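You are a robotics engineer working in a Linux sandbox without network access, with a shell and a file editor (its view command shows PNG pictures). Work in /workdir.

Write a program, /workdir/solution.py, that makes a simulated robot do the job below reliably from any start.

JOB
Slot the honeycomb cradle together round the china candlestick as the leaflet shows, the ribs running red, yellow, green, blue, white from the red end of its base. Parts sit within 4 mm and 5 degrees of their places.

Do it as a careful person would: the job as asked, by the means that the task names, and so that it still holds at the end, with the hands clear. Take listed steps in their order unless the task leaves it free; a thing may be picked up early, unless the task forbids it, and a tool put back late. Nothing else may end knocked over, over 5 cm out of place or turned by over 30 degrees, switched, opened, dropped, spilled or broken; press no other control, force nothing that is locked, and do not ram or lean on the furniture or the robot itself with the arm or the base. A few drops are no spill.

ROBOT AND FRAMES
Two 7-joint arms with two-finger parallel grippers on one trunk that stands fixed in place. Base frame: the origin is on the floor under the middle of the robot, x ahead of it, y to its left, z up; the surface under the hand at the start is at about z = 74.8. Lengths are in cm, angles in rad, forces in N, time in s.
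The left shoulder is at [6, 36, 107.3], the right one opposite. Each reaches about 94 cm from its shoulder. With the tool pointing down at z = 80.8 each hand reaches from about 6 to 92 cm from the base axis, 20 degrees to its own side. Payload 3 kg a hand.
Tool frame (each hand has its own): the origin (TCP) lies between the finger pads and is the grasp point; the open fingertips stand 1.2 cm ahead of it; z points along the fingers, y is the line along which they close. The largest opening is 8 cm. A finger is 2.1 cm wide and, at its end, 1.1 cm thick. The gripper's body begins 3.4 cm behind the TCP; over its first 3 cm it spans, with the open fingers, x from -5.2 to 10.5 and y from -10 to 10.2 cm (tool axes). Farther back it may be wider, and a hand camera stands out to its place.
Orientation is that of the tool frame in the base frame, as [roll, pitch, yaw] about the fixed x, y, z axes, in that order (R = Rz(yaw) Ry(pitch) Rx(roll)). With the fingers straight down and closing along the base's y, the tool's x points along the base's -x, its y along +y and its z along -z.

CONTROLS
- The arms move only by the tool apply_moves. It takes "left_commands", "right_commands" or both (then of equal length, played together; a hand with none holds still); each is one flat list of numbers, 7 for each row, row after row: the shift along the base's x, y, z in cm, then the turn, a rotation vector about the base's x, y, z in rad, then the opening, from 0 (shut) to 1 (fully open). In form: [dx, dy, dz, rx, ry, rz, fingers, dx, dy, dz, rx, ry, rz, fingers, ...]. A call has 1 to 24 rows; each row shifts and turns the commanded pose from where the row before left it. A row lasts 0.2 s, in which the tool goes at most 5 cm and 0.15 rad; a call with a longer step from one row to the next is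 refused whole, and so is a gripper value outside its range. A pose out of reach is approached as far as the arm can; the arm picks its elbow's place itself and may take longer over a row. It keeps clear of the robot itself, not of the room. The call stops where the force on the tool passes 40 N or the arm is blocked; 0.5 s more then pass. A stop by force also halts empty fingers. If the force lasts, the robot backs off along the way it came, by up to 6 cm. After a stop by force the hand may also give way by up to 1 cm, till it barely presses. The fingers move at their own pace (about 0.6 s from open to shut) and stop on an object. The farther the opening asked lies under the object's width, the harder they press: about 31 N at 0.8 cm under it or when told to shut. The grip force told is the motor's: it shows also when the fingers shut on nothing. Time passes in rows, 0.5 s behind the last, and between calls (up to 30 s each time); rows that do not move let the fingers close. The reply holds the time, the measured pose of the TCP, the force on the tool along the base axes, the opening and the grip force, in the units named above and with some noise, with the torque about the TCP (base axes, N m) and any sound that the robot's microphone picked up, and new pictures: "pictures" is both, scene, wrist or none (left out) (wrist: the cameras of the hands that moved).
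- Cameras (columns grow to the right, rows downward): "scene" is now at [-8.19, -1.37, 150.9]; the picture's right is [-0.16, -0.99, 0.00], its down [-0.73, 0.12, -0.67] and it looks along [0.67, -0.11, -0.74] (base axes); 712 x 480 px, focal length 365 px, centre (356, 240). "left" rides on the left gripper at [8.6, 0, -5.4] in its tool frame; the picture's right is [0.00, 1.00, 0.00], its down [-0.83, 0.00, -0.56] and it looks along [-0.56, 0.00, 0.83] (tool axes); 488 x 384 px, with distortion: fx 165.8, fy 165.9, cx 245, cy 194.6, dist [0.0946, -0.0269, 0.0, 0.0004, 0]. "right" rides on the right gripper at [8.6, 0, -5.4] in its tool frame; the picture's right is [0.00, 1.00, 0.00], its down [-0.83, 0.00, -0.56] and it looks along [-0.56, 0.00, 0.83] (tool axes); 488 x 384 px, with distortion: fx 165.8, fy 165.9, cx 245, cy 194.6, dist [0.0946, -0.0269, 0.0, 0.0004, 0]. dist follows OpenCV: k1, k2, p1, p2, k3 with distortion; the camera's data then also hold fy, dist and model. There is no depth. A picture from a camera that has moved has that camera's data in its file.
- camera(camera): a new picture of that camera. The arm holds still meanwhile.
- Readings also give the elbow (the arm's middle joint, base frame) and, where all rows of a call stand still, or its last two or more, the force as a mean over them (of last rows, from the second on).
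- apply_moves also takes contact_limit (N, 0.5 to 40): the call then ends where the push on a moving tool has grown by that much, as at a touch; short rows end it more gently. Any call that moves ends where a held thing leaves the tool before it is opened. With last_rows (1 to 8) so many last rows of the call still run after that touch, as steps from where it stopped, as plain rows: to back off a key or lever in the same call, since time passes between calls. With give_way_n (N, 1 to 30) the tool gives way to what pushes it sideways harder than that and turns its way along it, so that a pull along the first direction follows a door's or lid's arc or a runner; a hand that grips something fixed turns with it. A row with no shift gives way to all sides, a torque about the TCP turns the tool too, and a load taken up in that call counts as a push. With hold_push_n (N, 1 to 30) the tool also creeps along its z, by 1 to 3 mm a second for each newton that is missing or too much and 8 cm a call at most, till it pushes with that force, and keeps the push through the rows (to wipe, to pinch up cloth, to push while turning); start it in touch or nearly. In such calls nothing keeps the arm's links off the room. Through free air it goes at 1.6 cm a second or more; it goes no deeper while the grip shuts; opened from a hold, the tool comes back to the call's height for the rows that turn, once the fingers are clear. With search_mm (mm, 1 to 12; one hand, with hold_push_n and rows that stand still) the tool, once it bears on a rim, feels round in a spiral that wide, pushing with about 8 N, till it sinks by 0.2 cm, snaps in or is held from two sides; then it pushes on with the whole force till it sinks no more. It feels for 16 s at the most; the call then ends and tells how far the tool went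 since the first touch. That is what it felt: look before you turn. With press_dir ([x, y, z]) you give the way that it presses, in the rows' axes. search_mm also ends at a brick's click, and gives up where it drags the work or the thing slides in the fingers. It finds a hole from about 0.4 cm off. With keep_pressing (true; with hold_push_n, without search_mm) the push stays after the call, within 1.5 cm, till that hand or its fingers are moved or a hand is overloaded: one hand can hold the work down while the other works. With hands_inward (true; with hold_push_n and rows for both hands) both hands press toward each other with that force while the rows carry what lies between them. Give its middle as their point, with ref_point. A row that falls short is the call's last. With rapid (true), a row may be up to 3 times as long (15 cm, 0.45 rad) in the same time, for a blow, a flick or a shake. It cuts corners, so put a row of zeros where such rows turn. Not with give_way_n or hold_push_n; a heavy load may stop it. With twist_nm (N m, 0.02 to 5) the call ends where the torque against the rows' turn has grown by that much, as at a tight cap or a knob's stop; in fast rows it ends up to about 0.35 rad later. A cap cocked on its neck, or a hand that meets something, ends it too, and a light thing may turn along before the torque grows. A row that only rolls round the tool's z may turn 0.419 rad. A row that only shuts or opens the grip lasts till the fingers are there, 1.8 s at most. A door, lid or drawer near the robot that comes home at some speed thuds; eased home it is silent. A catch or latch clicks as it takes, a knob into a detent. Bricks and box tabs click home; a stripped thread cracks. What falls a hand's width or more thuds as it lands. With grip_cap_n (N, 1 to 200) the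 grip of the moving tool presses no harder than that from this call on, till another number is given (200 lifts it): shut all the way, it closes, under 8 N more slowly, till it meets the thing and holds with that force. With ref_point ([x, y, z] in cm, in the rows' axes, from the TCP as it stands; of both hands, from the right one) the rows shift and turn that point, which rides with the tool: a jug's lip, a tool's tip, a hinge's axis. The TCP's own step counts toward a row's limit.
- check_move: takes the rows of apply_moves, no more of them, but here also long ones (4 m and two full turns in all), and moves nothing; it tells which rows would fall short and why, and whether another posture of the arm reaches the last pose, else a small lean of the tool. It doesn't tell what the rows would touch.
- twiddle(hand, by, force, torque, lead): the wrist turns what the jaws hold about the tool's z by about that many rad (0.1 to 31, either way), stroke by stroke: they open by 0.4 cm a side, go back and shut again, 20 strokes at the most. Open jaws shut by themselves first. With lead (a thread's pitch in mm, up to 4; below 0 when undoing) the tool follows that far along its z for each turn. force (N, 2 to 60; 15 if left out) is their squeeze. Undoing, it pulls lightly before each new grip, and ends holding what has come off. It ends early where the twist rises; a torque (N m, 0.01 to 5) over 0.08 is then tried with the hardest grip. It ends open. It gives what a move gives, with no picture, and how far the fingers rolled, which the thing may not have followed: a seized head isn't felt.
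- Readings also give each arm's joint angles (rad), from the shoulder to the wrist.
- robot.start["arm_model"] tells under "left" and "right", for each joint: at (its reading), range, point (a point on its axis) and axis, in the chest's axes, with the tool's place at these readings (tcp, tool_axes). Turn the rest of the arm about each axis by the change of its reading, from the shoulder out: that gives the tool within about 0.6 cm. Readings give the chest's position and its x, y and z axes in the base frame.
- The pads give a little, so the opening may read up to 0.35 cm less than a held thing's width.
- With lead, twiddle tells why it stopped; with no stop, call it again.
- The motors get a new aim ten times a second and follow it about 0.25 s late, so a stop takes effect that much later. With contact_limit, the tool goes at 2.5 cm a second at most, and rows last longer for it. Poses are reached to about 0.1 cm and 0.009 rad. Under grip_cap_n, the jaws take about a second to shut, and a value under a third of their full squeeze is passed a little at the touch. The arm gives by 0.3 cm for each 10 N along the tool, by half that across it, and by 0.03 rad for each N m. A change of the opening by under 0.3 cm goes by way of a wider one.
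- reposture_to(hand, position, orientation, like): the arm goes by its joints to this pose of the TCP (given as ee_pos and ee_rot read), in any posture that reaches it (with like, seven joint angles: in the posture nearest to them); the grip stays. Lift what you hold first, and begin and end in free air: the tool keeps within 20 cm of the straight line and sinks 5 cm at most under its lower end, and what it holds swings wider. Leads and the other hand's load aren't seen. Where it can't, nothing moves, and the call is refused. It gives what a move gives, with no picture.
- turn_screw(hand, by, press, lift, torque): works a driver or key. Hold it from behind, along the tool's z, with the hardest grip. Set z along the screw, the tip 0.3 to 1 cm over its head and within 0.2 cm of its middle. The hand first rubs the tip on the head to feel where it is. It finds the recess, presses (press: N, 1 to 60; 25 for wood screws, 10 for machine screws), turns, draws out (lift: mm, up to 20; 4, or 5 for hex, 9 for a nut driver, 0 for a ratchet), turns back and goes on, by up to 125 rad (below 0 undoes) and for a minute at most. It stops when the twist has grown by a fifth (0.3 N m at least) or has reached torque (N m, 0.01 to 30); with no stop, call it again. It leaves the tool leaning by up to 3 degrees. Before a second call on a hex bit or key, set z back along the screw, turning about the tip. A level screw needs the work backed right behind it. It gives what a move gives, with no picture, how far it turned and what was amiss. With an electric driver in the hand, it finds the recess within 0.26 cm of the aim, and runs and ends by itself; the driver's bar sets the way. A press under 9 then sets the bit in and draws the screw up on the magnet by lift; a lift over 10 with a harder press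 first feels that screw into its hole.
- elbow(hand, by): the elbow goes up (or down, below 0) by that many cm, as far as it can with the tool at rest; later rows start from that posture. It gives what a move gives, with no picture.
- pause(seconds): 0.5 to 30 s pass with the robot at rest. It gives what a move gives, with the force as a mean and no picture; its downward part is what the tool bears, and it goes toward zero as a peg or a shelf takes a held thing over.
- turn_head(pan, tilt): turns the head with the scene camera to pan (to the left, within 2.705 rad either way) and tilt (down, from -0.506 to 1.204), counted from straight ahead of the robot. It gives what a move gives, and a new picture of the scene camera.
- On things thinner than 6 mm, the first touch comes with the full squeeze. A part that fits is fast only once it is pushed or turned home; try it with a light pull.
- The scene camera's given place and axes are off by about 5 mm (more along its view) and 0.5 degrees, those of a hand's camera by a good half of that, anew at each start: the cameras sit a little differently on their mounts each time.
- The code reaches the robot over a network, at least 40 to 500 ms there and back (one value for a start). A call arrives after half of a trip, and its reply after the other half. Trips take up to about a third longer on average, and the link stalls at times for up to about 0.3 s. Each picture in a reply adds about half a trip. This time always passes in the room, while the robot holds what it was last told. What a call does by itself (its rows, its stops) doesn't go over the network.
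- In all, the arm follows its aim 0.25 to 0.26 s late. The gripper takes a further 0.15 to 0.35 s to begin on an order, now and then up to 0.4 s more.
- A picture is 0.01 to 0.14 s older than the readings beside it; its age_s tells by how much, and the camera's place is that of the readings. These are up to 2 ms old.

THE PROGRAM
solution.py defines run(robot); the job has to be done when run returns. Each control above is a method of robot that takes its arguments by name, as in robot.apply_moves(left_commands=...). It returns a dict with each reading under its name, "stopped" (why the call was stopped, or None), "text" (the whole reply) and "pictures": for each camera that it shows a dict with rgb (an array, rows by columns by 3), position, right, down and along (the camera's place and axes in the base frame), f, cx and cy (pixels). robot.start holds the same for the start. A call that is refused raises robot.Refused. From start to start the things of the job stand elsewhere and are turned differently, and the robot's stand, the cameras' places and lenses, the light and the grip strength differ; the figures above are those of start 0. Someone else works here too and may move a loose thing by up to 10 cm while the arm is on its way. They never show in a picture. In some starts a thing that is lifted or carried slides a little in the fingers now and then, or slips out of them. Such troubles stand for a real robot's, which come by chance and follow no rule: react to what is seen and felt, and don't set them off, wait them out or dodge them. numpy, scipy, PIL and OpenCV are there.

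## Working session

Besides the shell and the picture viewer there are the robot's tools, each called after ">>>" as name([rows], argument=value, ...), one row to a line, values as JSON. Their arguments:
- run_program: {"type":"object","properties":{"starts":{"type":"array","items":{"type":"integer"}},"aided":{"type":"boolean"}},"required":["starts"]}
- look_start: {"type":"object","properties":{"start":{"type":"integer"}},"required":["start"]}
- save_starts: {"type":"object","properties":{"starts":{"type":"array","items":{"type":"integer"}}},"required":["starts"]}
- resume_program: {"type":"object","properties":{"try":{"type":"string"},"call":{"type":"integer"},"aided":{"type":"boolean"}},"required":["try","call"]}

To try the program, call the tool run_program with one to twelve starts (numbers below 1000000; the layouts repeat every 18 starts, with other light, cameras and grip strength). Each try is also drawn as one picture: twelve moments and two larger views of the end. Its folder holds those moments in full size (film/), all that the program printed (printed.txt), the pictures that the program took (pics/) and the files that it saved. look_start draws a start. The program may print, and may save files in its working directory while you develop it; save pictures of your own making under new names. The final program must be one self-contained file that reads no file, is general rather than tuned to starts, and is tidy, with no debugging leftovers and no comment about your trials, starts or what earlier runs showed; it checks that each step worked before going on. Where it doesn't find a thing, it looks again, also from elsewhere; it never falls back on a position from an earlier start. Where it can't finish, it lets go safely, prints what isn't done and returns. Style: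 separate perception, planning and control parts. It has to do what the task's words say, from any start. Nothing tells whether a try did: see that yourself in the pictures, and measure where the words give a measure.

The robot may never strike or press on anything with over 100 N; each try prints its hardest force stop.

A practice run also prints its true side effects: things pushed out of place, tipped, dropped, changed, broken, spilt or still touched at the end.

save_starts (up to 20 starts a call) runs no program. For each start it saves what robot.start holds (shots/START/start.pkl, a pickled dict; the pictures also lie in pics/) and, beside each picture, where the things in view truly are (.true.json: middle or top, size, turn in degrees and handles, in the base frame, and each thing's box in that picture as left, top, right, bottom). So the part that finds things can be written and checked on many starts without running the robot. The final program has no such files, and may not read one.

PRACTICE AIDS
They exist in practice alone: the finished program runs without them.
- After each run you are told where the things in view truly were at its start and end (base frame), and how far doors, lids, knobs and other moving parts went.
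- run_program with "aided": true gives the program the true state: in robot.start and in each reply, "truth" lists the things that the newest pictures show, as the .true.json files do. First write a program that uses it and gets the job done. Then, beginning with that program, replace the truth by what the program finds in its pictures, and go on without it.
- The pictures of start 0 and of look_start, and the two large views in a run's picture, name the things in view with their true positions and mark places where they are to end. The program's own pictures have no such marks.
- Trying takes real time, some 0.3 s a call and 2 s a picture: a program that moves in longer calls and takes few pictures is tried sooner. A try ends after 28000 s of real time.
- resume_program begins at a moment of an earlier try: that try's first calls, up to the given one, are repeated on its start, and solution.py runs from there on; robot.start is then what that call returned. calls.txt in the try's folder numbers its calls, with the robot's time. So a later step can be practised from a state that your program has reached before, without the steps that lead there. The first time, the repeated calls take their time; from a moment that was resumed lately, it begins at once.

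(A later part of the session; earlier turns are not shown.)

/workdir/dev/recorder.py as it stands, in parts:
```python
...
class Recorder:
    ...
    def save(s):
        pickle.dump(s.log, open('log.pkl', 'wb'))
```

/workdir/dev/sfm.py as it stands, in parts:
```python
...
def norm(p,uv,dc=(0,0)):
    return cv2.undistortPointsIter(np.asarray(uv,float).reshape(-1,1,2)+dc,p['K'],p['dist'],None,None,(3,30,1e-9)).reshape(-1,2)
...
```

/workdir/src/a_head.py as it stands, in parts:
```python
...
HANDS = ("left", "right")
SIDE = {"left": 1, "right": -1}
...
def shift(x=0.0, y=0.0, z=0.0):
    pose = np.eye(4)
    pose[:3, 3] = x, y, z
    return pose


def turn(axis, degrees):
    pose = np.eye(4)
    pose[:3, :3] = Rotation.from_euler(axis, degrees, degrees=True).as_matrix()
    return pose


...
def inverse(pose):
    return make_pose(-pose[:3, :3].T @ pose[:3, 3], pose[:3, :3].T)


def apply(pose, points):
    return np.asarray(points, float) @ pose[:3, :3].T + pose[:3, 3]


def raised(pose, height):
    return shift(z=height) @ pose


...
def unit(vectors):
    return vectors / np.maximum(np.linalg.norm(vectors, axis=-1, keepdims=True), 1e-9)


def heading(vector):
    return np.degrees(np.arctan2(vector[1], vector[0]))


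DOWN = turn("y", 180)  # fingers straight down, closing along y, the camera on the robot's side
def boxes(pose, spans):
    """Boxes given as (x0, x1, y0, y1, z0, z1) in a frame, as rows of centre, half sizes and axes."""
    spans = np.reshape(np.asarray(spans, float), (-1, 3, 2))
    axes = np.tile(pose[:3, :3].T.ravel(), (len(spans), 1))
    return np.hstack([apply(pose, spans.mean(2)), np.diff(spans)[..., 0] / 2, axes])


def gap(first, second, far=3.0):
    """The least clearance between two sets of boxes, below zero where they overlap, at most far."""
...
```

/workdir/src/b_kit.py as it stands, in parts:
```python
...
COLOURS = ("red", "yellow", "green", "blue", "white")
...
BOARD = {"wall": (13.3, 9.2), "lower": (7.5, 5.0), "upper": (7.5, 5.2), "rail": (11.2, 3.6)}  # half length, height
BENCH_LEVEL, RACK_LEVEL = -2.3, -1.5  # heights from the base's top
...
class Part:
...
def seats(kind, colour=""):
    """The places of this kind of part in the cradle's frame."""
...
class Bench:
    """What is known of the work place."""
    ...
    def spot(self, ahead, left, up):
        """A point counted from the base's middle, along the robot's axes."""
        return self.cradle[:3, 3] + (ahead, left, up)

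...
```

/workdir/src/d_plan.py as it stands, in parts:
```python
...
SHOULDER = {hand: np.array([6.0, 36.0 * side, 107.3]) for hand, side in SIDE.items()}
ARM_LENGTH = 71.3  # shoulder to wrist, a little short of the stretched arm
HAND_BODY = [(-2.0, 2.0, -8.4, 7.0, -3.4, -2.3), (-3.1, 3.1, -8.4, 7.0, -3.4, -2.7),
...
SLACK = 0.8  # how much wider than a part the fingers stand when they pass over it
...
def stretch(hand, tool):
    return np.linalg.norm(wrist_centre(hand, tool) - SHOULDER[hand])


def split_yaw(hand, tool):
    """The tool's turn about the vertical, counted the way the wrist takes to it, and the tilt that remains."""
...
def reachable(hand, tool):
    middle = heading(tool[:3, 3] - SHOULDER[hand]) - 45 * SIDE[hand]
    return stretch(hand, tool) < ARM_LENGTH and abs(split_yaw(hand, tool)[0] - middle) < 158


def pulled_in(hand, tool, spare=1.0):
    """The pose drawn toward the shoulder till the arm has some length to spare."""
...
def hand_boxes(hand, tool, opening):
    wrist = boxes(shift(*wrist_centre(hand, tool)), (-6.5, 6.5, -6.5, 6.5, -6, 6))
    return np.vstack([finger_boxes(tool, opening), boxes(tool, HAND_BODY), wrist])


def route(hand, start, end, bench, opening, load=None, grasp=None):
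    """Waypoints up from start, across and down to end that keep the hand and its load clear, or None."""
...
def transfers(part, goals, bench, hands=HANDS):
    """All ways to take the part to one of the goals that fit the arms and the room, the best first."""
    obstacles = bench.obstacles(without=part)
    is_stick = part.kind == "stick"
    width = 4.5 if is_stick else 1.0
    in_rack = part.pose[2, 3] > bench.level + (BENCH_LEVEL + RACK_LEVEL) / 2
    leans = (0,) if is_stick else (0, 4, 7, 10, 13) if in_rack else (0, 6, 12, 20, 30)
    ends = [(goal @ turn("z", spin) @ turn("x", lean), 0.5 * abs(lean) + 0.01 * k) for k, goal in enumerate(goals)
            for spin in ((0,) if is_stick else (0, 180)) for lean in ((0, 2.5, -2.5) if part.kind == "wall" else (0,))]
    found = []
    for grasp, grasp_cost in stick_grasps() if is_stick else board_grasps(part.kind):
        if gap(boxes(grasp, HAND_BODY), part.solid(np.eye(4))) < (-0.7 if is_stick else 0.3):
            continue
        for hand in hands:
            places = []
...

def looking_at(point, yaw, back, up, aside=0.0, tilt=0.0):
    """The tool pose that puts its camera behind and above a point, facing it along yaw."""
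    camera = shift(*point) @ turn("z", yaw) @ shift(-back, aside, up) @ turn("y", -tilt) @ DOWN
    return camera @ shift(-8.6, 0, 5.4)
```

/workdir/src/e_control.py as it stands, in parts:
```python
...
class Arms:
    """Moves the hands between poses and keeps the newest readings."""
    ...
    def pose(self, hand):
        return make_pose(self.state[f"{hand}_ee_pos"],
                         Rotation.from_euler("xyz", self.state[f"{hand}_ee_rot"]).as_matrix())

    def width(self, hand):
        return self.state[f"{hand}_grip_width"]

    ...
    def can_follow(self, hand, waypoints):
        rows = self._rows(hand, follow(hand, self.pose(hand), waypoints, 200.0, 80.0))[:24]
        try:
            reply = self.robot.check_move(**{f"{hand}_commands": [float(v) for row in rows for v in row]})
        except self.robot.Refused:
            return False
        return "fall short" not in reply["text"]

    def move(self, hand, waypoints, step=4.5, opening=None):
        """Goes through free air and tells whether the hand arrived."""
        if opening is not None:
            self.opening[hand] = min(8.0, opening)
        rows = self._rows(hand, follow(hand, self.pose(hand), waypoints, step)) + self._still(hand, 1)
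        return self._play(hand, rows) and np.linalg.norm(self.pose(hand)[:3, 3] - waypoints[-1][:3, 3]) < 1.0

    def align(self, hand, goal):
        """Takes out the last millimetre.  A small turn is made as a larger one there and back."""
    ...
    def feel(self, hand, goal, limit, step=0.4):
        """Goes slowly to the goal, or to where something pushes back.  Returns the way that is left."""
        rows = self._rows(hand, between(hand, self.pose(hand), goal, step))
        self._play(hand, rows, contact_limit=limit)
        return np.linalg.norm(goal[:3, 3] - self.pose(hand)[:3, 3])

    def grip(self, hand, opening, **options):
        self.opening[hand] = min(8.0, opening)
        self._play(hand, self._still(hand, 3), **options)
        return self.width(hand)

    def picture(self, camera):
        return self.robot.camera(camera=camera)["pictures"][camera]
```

View /workdir/v/a.png

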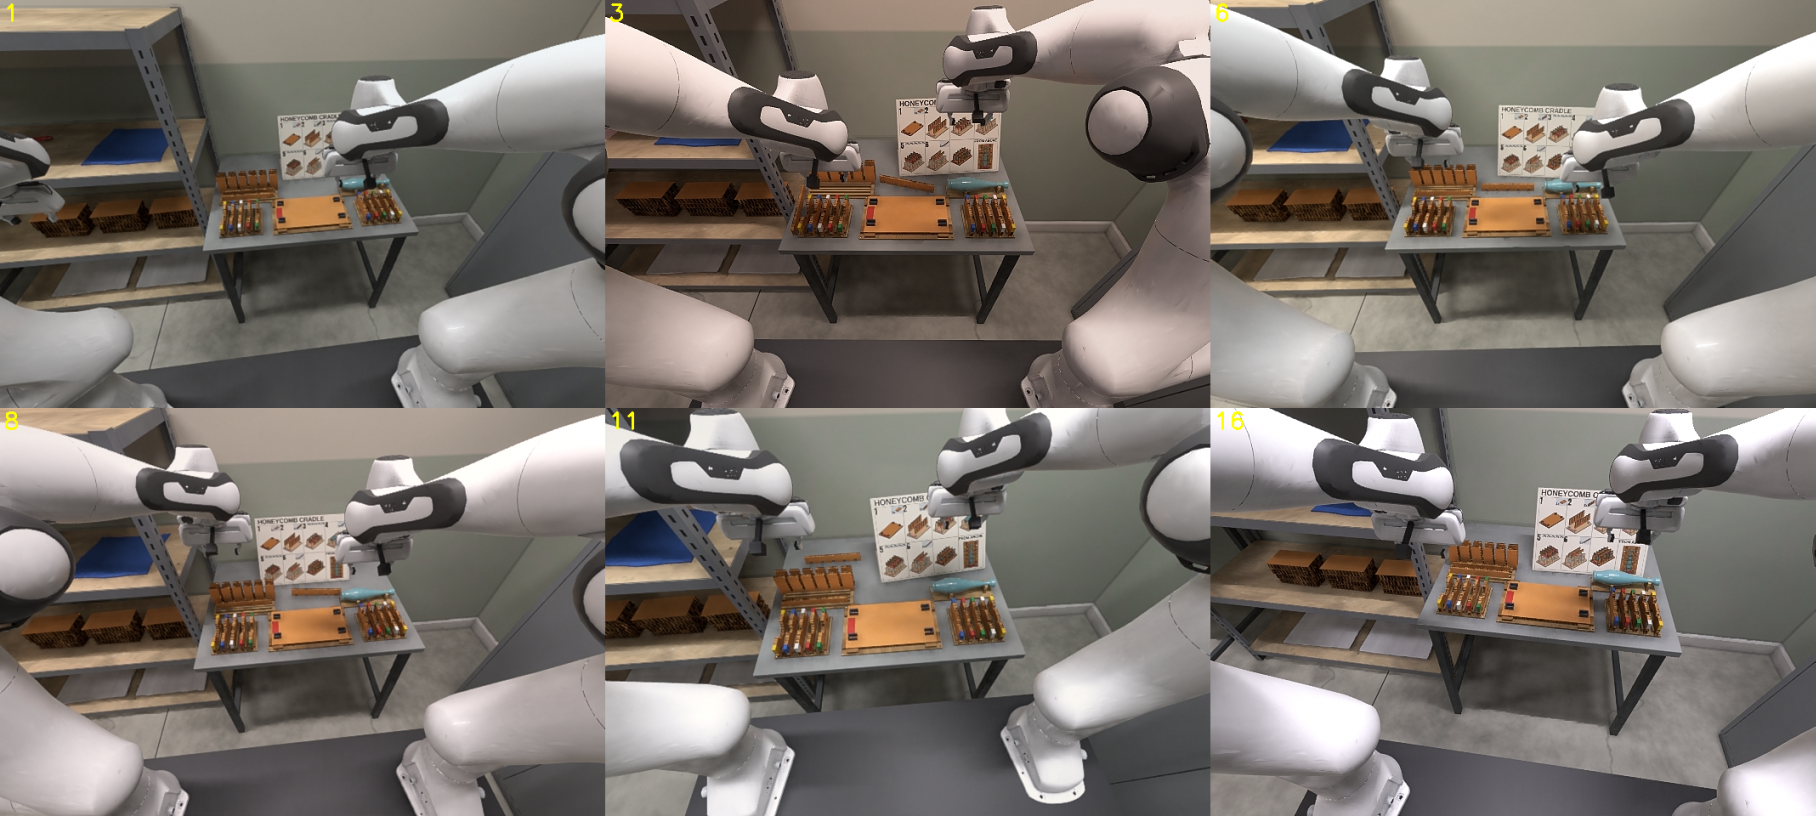

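```bash
cd /workdir && python3 - <<'E'
import re
p='src/d_plan.py'; s=open(p).read()
i=s.index('def looking_at')
s=s[:i]+'''def viewpoint(camera, yaw, tilt):
    """The tool pose that puts its camera at a point.  With a tilt of 34 degrees the camera looks straight down."""
    return shift(*camera) @ turn("z", yaw) @ turn("y", tilt) @ DOWN @ shift(-8.6, 0, 5.4)


def viewpoints(hand, point, height, bench, aside=0.0, yaw=180.0, tilt=34.0):
    """Tool poses from which the hand's camera sees a point, the one asked for first."""
    obstacles = bench.obstacles()
    for more, less_tilt, veer in itertools.product((0, 2, 4, 7), (0, 14, 34), (0, 30, -30, 60, 90, 180)):
        lean, spin = max(tilt - less_tilt, 0.0), -SIDE[hand] * (yaw - veer)
        back = (height + more) * np.tan(np.radians(max(34.0 - lean - 14.0, -14.0)))
        camera = point + apply(turn("z", spin), (-back, aside, height + more))
        camera[1] = np.clip(camera[1], bench.cradle[1, 3] - 36, bench.cradle[1, 3] + 31)
        tool = viewpoint(camera, spin, lean)
        near = pulled_in(hand, tool)
        if (np.linalg.norm(near - tool) < 5 and reachable(hand, near)
                and gap(hand_boxes(hand, near, 8.0), obstacles) > 1.6):
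            yield near


def parking(hand, middle):
    """A pose beside the robot that leaves the bench to the other hand and to the head's camera."""
    return shift(37, SIDE[hand] * np.clip(44 + SIDE[hand] * middle, 40, 56), 110) @ DOWN
'''
s=s.replace("(0, 4, 7, 10, 13) if in_rack","(0, 4, 7, 10) if in_rack")
open(p,'w').write(s)
p='dev/recorder.py'; s=open(p).read()
open(p,'w').write(s)
E
cat > dev/job8.py <<'E'
KIND={'wall':'wall','lower':'lower','upper':'upper','rail':'rail','candlestick':'stick'}
def truth_pose(t):
    c=t['centre']
    if 'cand' in t['name']: return shift(*c)@turn('z',-90)
    return shift(c[0],c[1],t['foot_top_z'][0])@turn('z',t['yaw'])
def kind_of(t):
    for k,v in KIND.items():
        if k in t['name']: return v,(t['name'].split('-')[0] if 'taped' in t['name'] else '')
    return None
def run(robot):
    np.set_printoptions(suppress=True,linewidth=200,precision=2,legacy='1.25')
    rec=Recorder(robot); out=sys.stdout; sys.stdout=open('dev.txt','w'); work.results=[]
    try: work(rec)
    finally:
        rec.save(); sys.stdout.close(); sys.stdout=out
        print([r for r in work.results if r[1]>0.3], len(work.results))
def work(rec):
    arms=Arms(rec); bench=Bench()
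    def nearest(part,pose):
        L=[t for t in rec.truth if kind_of(t)==(part.kind,part.colour)]
        c=apply(pose,[0,0,0 if part.kind=='stick' else BOARD[part.kind][1]/2])
        return (min(L,key=lambda t:np.linalg.norm(t['centre']-c)) if L else None),c
    def report(word,part,pose):
        t,c=nearest(part,pose)
        if t is None: print('  ',word,'unseen'); return 0
        d=np.array(t['centre'])-c
        print('  ',word,part.name,'off',d,'yaw',t['yaw'],round(heading(pose[:3,0])),'tilt',t['tilt'],'z',t['foot_top_z'],'!!!' if np.linalg.norm(d)>0.25 else '')
        return np.linalg.norm(d)
    def pic(c,tag): rec.tag=tag; return arms.picture(c)
    parked=set()
    def park(h):
        rec.tag='park'
        if h not in parked and go(h,parking(h,bench.cradle[1,3]),8): parked.add(h)
    def go(h,pose,opening=None,load=None,grasp=None,step=4.5):
        if rec.tag!='park':
            tag=rec.tag; park('left' if h=='right' else 'right'); rec.tag=tag; parked.discard(h)
        way=route(h,arms.pose(h),pose,bench,max(arms.opening[h],opening or 0),load,grasp)
        if way is None: print('   NO ROUTE'); return False
        if not arms.can_follow(h,way): return False
        return arms.move(h,way,step,opening)
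    def look(h,tag,point,height,aside=0,yaw=180,tilt=34):
        for M in itertools.islice(viewpoints(h,np.array(point),height,bench,aside,yaw,tilt),20):
            rec.tag=tag
            if go(h,M,8): return pic(h,tag)
        print('   NO VIEW')
    rec.tag='aside'
    for h in HANDS:
        p=arms.pose(h); arms.move(h,[shift(min(p[0,3],45),np.clip(p[1,3],-50,50) if abs(p[1,3])<50 else p[1,3],108)@DOWN,parking(h,0)]); parked.add(h)
    pic('scene','scene')
    g=[t for t in rec.truth if t['name']=='red-taped upper rib'][0]['centre']
    bench.cradle=shift(g[0]+1.8,g[1]+25.2,76.3)@turn('z',-90)
    for t in rec.truth:
        if kind_of(t): bench.parts.append(Part(*kind_of(t),truth_pose(t)))
    print(len(bench.parts),'parts')
    bench.fixtures.append(boxes(shift(*bench.spot(22,-9,BENCH_LEVEL))@turn('y',20),(0,2,-29,29,0,27)))
    for h in ('right','left'):
        s=SIDE[h]; parked.discard(h); park(h)
    for h in ('right','left'):
        s=SIDE[h]
        for point,height,yaw,tilt in (((2,26,3),20,0,0),((14,10,2),22,30,0),((0,0,0),22,70,0),((-2,28,3),18,150,34),((15,26,3),21,180,34),((16,6,0),24,170,34),((0,2,0),21,180,34)):
            look(h,'survey',bench.spot(point[0],s*point[1],point[2]),height,0,yaw,tilt)
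    def inspect(h,part,tag):
        top=apply(part.pose,[0,0,2.9 if part.kind=='stick' else BOARD[part.kind][1]])
        for aside in (-4,4): look(h,tag,top,14,aside)
    def do(part,goals):
        print('=====',part.name)
        for attempt in range(3):
            t,c=nearest(part,part.pose)
            if report('before',part,part.pose)>0.25 and t: part.pose=truth_pose(t)
            if t and part.kind!='stick' and t['tilt']>10: print('FALLEN'); work.results.append((part.name,77)); return
            options=transfers(part,goals,bench); plan=None; tried=0
            for o in options:
                park('left' if o.hand=='right' else 'right')
                a=route(o.hand,arms.pose(o.hand),raised(o.pick,3),bench,8)
                out=o.source@shift(z=2.5)@o.grasp
                b=route(o.hand,out,raised(o.place,2.5),bench,1,part,o.grasp)
                if not a or not b: print('   no route',bool(a),bool(b)); continue
                tried+=1
                if arms.can_follow(o.hand,a+[o.pick,out]+b+[o.place]): plan=o; break
                if tried>40: break
            if plan is None: print('NO PLAN',len(options)); work.results.append((part.name,99)); return
            h=plan.hand; G=plan.grasp; other='left' if h=='right' else 'right'
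            print('   plan',h,'of',len(options),'at',G[:3,3],'z',G[:3,2],'yaw',round(split_yaw(h,plan.pick)[0]),round(split_yaw(h,plan.place)[0]),'lean',np.degrees(plan.source[:2,2]),np.degrees(plan.goal[:2,2]),'cost',round(plan.cost,1),'stretch',round(stretch(h,plan.pick),1),round(stretch(h,plan.place),1))
            inspect(h,part,'inspect'); report('inspect',part,part.pose)
            pre=raised(plan.pick,3.0+2*(part.kind=='stick'))
            rec.tag='pre'
            if not go(h,pre,plan.opening): print('NO PRE'); continue
            arms.align(h,pre); pic(h,'pre')
            if report('pre',part,part.pose)>0.4: arms.move(h,[raised(arms.pose(h),6)]); pic('scene','trouble'); continue
            rec.tag='down'; left=arms.feel(h,plan.pick,5,0.5); print('   left',round(left,2))
            rec.tag='grip'; w=arms.grip(h,0); pic(h,'held'); report('held',part,arms.pose(h)@inverse(G))
            out=shift(*2.5*unit(plan.source[:3,2]+[0,0,1]))@arms.pose(h)
            rec.tag='lift'; print('   lift left',round(arms.feel(h,out,12,0.6),2)); pic(h,'lifted'); report('lifted',part,arms.pose(h)@inverse(G))
            rise={'wall':1.5,'lower':9.2,'upper':4.2,'rail':2.2,'stick':7.1}[part.kind]+1.6
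            hover=raised(plan.place,rise)
            rec.tag='carry'
            if not go(h,hover,None,part,G,2.5 if part.kind=='stick' else 4): print('NO CARRY')
            arms.align(h,hover)
            pic(h,'hover')
            off=report('hover',part,arms.pose(h)@inverse(G))
            if off>1: pic('scene','trouble')
            if arms.width(h)<0.5:
                print('LOST'); arms.move(h,[raised(arms.pose(h),6)],opening=8); pic(h,'trouble'); park(h); pic('scene','trouble'); print([t for t in rec.truth if kind_of(t)==(part.kind,part.colour)])
                work.results.append((part.name,55))
                t,c=nearest(part,plan.goal); part.pose=truth_pose(t); inspect(h,part,'trouble'); continue
            place=plan.place
            rec.tag='insert'
            for limit in (6,8,12,16):
                arms.feel(h,raised(place,-0.3),limit); above=arms.pose(h)[2,3]-place[2,3]; print('   above seat',round(above,2))
                if above<0.25 or part.kind=='stick': break
            pic(h,'in'); report('in',part,arms.pose(h)@inverse(G))
            rec.tag='release'; arms.grip(h,arms.width(h)+(0.45 if part.kind=='stick' else SLACK+0.1))
            rec.tag='clear'; arms.move(h,[raised(arms.pose(h),rise+1)],1.5)
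            goal=min(goals,key=lambda g:np.linalg.norm(g[:3,3]-plan.goal[:3,3]))
            part.pose=goal; part.seated=True
            inspect(h,part,'verify'); off=report('RESULT',part,goal); work.results.append((part.name,round(off,2)))
            return goal
    for kind in ('wall','lower','stick','upper','rail'):
        parts=[p for p in bench.parts if p.kind==kind]
        if kind in ('wall','rail'):
            goals=[bench.cradle@s for s in seats(kind)]
            for p in sorted(parts,key=lambda p:p.pose[0,3]):
                g=do(p,goals[:1]); goals=goals[1:]
        else:
            for p in sorted(parts,key=lambda p:COLOURS.index(p.colour) if p.colour else 0):
                do(p,[bench.cradle@s for s in seats(kind,p.colour)])
    for h in HANDS: park(h)
    pic('scene','end')
E
cat > dev/mk.sh <<'E'
#!/bin/sh
cd /workdir; for f in "$@"; do cat $f; echo; echo; done > solution.py; python3 -c "import solution"
E
chmod +x dev/mk.sh; dev/mk.sh src/a_head.py src/b_kit.py src/d_plan.py src/e_control.py dev/recorder.py dev/job8.py
python3 - <<'E'
import sys; sys.path.insert(0,'/workdir')
from solution import *
np.set_printoptions(suppress=True,linewidth=200,precision=1)
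for bx,by in ((68.3,-14.5),(43.3,.5),(68.3,.5)):
    bench=Bench(shift(bx,by,76.3)@turn('z',-90))
    bench.parts=[Part('wall','',shift(bx+20.3,by+26,74.8)@turn('z',90)),Part('wall','',shift(bx+17.2,by+26,74.8)@turn('z',90))]
    bench.fixtures.append(boxes(shift(*bench.spot(22,-9,BENCH_LEVEL))@turn('y',20),(0,2,-29,29,0,27)))
    for h in HANDS:
        s=SIDE[h]; at=parking(h,by)
        for point,height,yaw,tilt in (((2,26,3),20,0,0),((14,10,2),22,30,0),((0,0,0),22,70,0),((-2,28,3),18,150,34),((15,26,3),21,180,34),((16,6,0),24,170,34),((0,2,0),21,180,34)):
            M=next(viewpoints(h,bench.spot(point[0],s*point[1],point[2]),height,bench,0,yaw,tilt),None)
            if M is None: print('none'); continue
            r=route(h,at,M,bench,8); at=M
            print(bx,by,h,point,M[:3,3],round(split_yaw(h,M)[0]),M[:3,2],round(stretch(h,M)),r and len(r))
E
```

```text
68.3 -14.5 left (2, 26, 3) [71.6 11.5 93.9] 0 [ 0.  0. -1.] 62 3
none
68.3 -14.5 left (0, 0, 0) [ 66.9 -13.7  92.9] -70 [ 0. -0. -1.] 70 3
68.3 -14.5 left (-2, 28, 3) [58.9  9.2 88. ] -150 [ 0.5  0.3 -0.8] 45 3
68.3 -14.5 left (15, 26, 3) [74.  11.5 91. ] -180 [ 0.6  0.  -0.8] 54 3
68.3 -14.5 left (16, 6, 0) [ 74.4 -10.3  91. ] -170 [ 0.6  0.1 -0.8] 66 3
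68.3 -14.5 left (0, 2, 0) [ 59.  -12.5  88. ] -180 [ 0.6  0.  -0.8] 56 3
68.3 -14.5 right (2, 26, 3) [ 71.6 -40.5  93.9] 0 [ 0.  0. -1.] 57 3
68.3 -14.5 right (14, 10, 2) [ 82.8 -24.2  94.9] 30 [ 0.  0. -1.] 69 3
68.3 -14.5 right (0, 0, 0) [ 68.5 -13.9  92.9] 70 [ 0.  0. -1.] 58 3
68.3 -14.5 right (-2, 28, 3) [ 58.9 -38.2  88. ] 150 [ 0.5 -0.3 -0.8] 36 3
68.3 -14.5 right (15, 26, 3) [ 74.  -40.5  91. ] 180 [ 0.6 -0.  -0.8] 49 3
68.3 -14.5 right (16, 6, 0) [ 74.4 -18.7  91. ] 170 [ 0.6 -0.1 -0.8] 53 3
68.3 -14.5 right (0, 2, 0) [ 59.  -16.5  88. ] 180 [ 0.6 -0.  -0.8] 39 3
43.3 0.5 left (2, 26, 3) [46.6 26.5 93.9] 0 [ 0.  0. -1.] 34 5
43.3 0.5 left (14, 10, 2) [57.8 10.2 94.9] -30 [ 0. -0. -1.] 50 3
43.3 0.5 left (0, 0, 0) [43.5 -0.1 92.9] -70 [ 0. -0. -1.] 44 3
43.3 0.5 left (-2, 28, 3) [33.9 24.2 88. ] -150 [ 0.5  0.3 -0.8] 17 3
43.3 0.5 left (15, 26, 3) [49.  26.5 91. ] -180 [ 0.6  0.  -0.8] 26 3
43.3 0.5 left (16, 6, 0) [49.4  4.7 91. ] -170 [ 0.6  0.1 -0.8] 38 3
43.3 0.5 left (0, 2, 0) [34.   2.5 88. ] -180 [ 0.6  0.  -0.8] 29 3
43.3 0.5 right (2, 26, 3) [ 46.6 -25.5  93.9] 0 [ 0.  0. -1.] 34 3
43.3 0.5 right (14, 10, 2) [57.8 -9.2 94.9] 30 [ 0.  0. -1.] 50 3
43.3 0.5 right (0, 0, 0) [43.5  1.1 92.9] 70 [ 0.  0. -1.] 44 3
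43.3 0.5 right (-2, 28, 3) [ 33.9 -23.2  88. ] 150 [ 0.5 -0.3 -0.8] 17 3
43.3 0.5 right (15, 26, 3) [ 49.  -25.5  91. ] 180 [ 0.6 -0.  -0.8] 26 3
43.3 0.5 right (16, 6, 0) [49.4 -3.7 91. ] 170 [ 0.6 -0.1 -0.8] 39 3
43.3 0.5 right (0, 2, 0) [34.  -1.5 88. ] 180 [ 0.6 -0.  -0.8] 30 3
68.3 0.5 left (2, 26, 3) [71.6 26.5 93.9] 0 [ 0.  0. -1.] 58 3
68.3 0.5 left (14, 10, 2) [80.2 11.1 94.9] -30 [ 0. -0. -1.] 70 3
68.3 0.5 left (0, 0, 0) [68.5 -0.1 92.9] -70 [ 0. -0. -1.] 64 3
68.3 0.5 left (-2, 28, 3) [58.9 24.2 88. ] -150 [ 0.5  0.3 -0.8] 38 3
68.3 0.5 left (15, 26, 3) [74.  26.5 91. ] -180 [ 0.6  0.  -0.8] 50 3
68.3 0.5 left (16, 6, 0) [74.4  4.7 91. ] -170 [ 0.6  0.1 -0.8] 58 3
68.3 0.5 left (0, 2, 0) [59.   2.5 88. ] -180 [ 0.6  0.  -0.8] 46 3
68.3 0.5 right (2, 26, 3) [ 71.6 -25.5  93.9] 0 [ 0.  0. -1.] 58 3
68.3 0.5 right (14, 10, 2) [ 80.2 -10.1  94.9] 30 [ 0.  0. -1.] 70 3
68.3 0.5 right (0, 0, 0) [68.5  1.1 92.9] 70 [ 0.  0. -1.] 64 3
68.3 0.5 right (-2, 28, 3) [ 58.9 -23.2  88. ] 150 [ 0.5 -0.3 -0.8] 39 3
68.3 0.5 right (15, 26, 3) [ 74.  -25.5  91. ] 180 [ 0.6 -0.  -0.8] 50 3
68.3 0.5 right (16, 6, 0) [74.4 -3.7 91. ] 170 [ 0.6 -0.1 -0.8] 59 3
68.3 0.5 right (0, 2, 0) [59.  -1.5 88. ] 180 [ 0.6 -0.  -0.8] 46 3
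```

```bash
cd /workdir && python3 - <<'E'
p='src/d_plan.py'; s=open(p).read()
s=s.replace("return stretch(hand, tool) < ARM_LENGTH and abs","return ARM_FOLDED < stretch(hand, tool) < ARM_LENGTH and abs")
s=s.replace("ARM_LENGTH = 71.3  # shoulder to wrist, a little short of the stretched arm","ARM_FOLDED, ARM_LENGTH = 24.0, 71.3  # shoulder to wrist, a little inside what the elbow allows")
s=s.replace("np.linalg.norm(near - tool) < 5 and","np.linalg.norm(near - tool) < 5 + 2 * more and")
open(p,'w').write(s)
E
dev/mk.sh src/a_head.py src/b_kit.py src/d_plan.py src/e_control.py dev/recorder.py dev/job8.py
```

```text
(no output)
```

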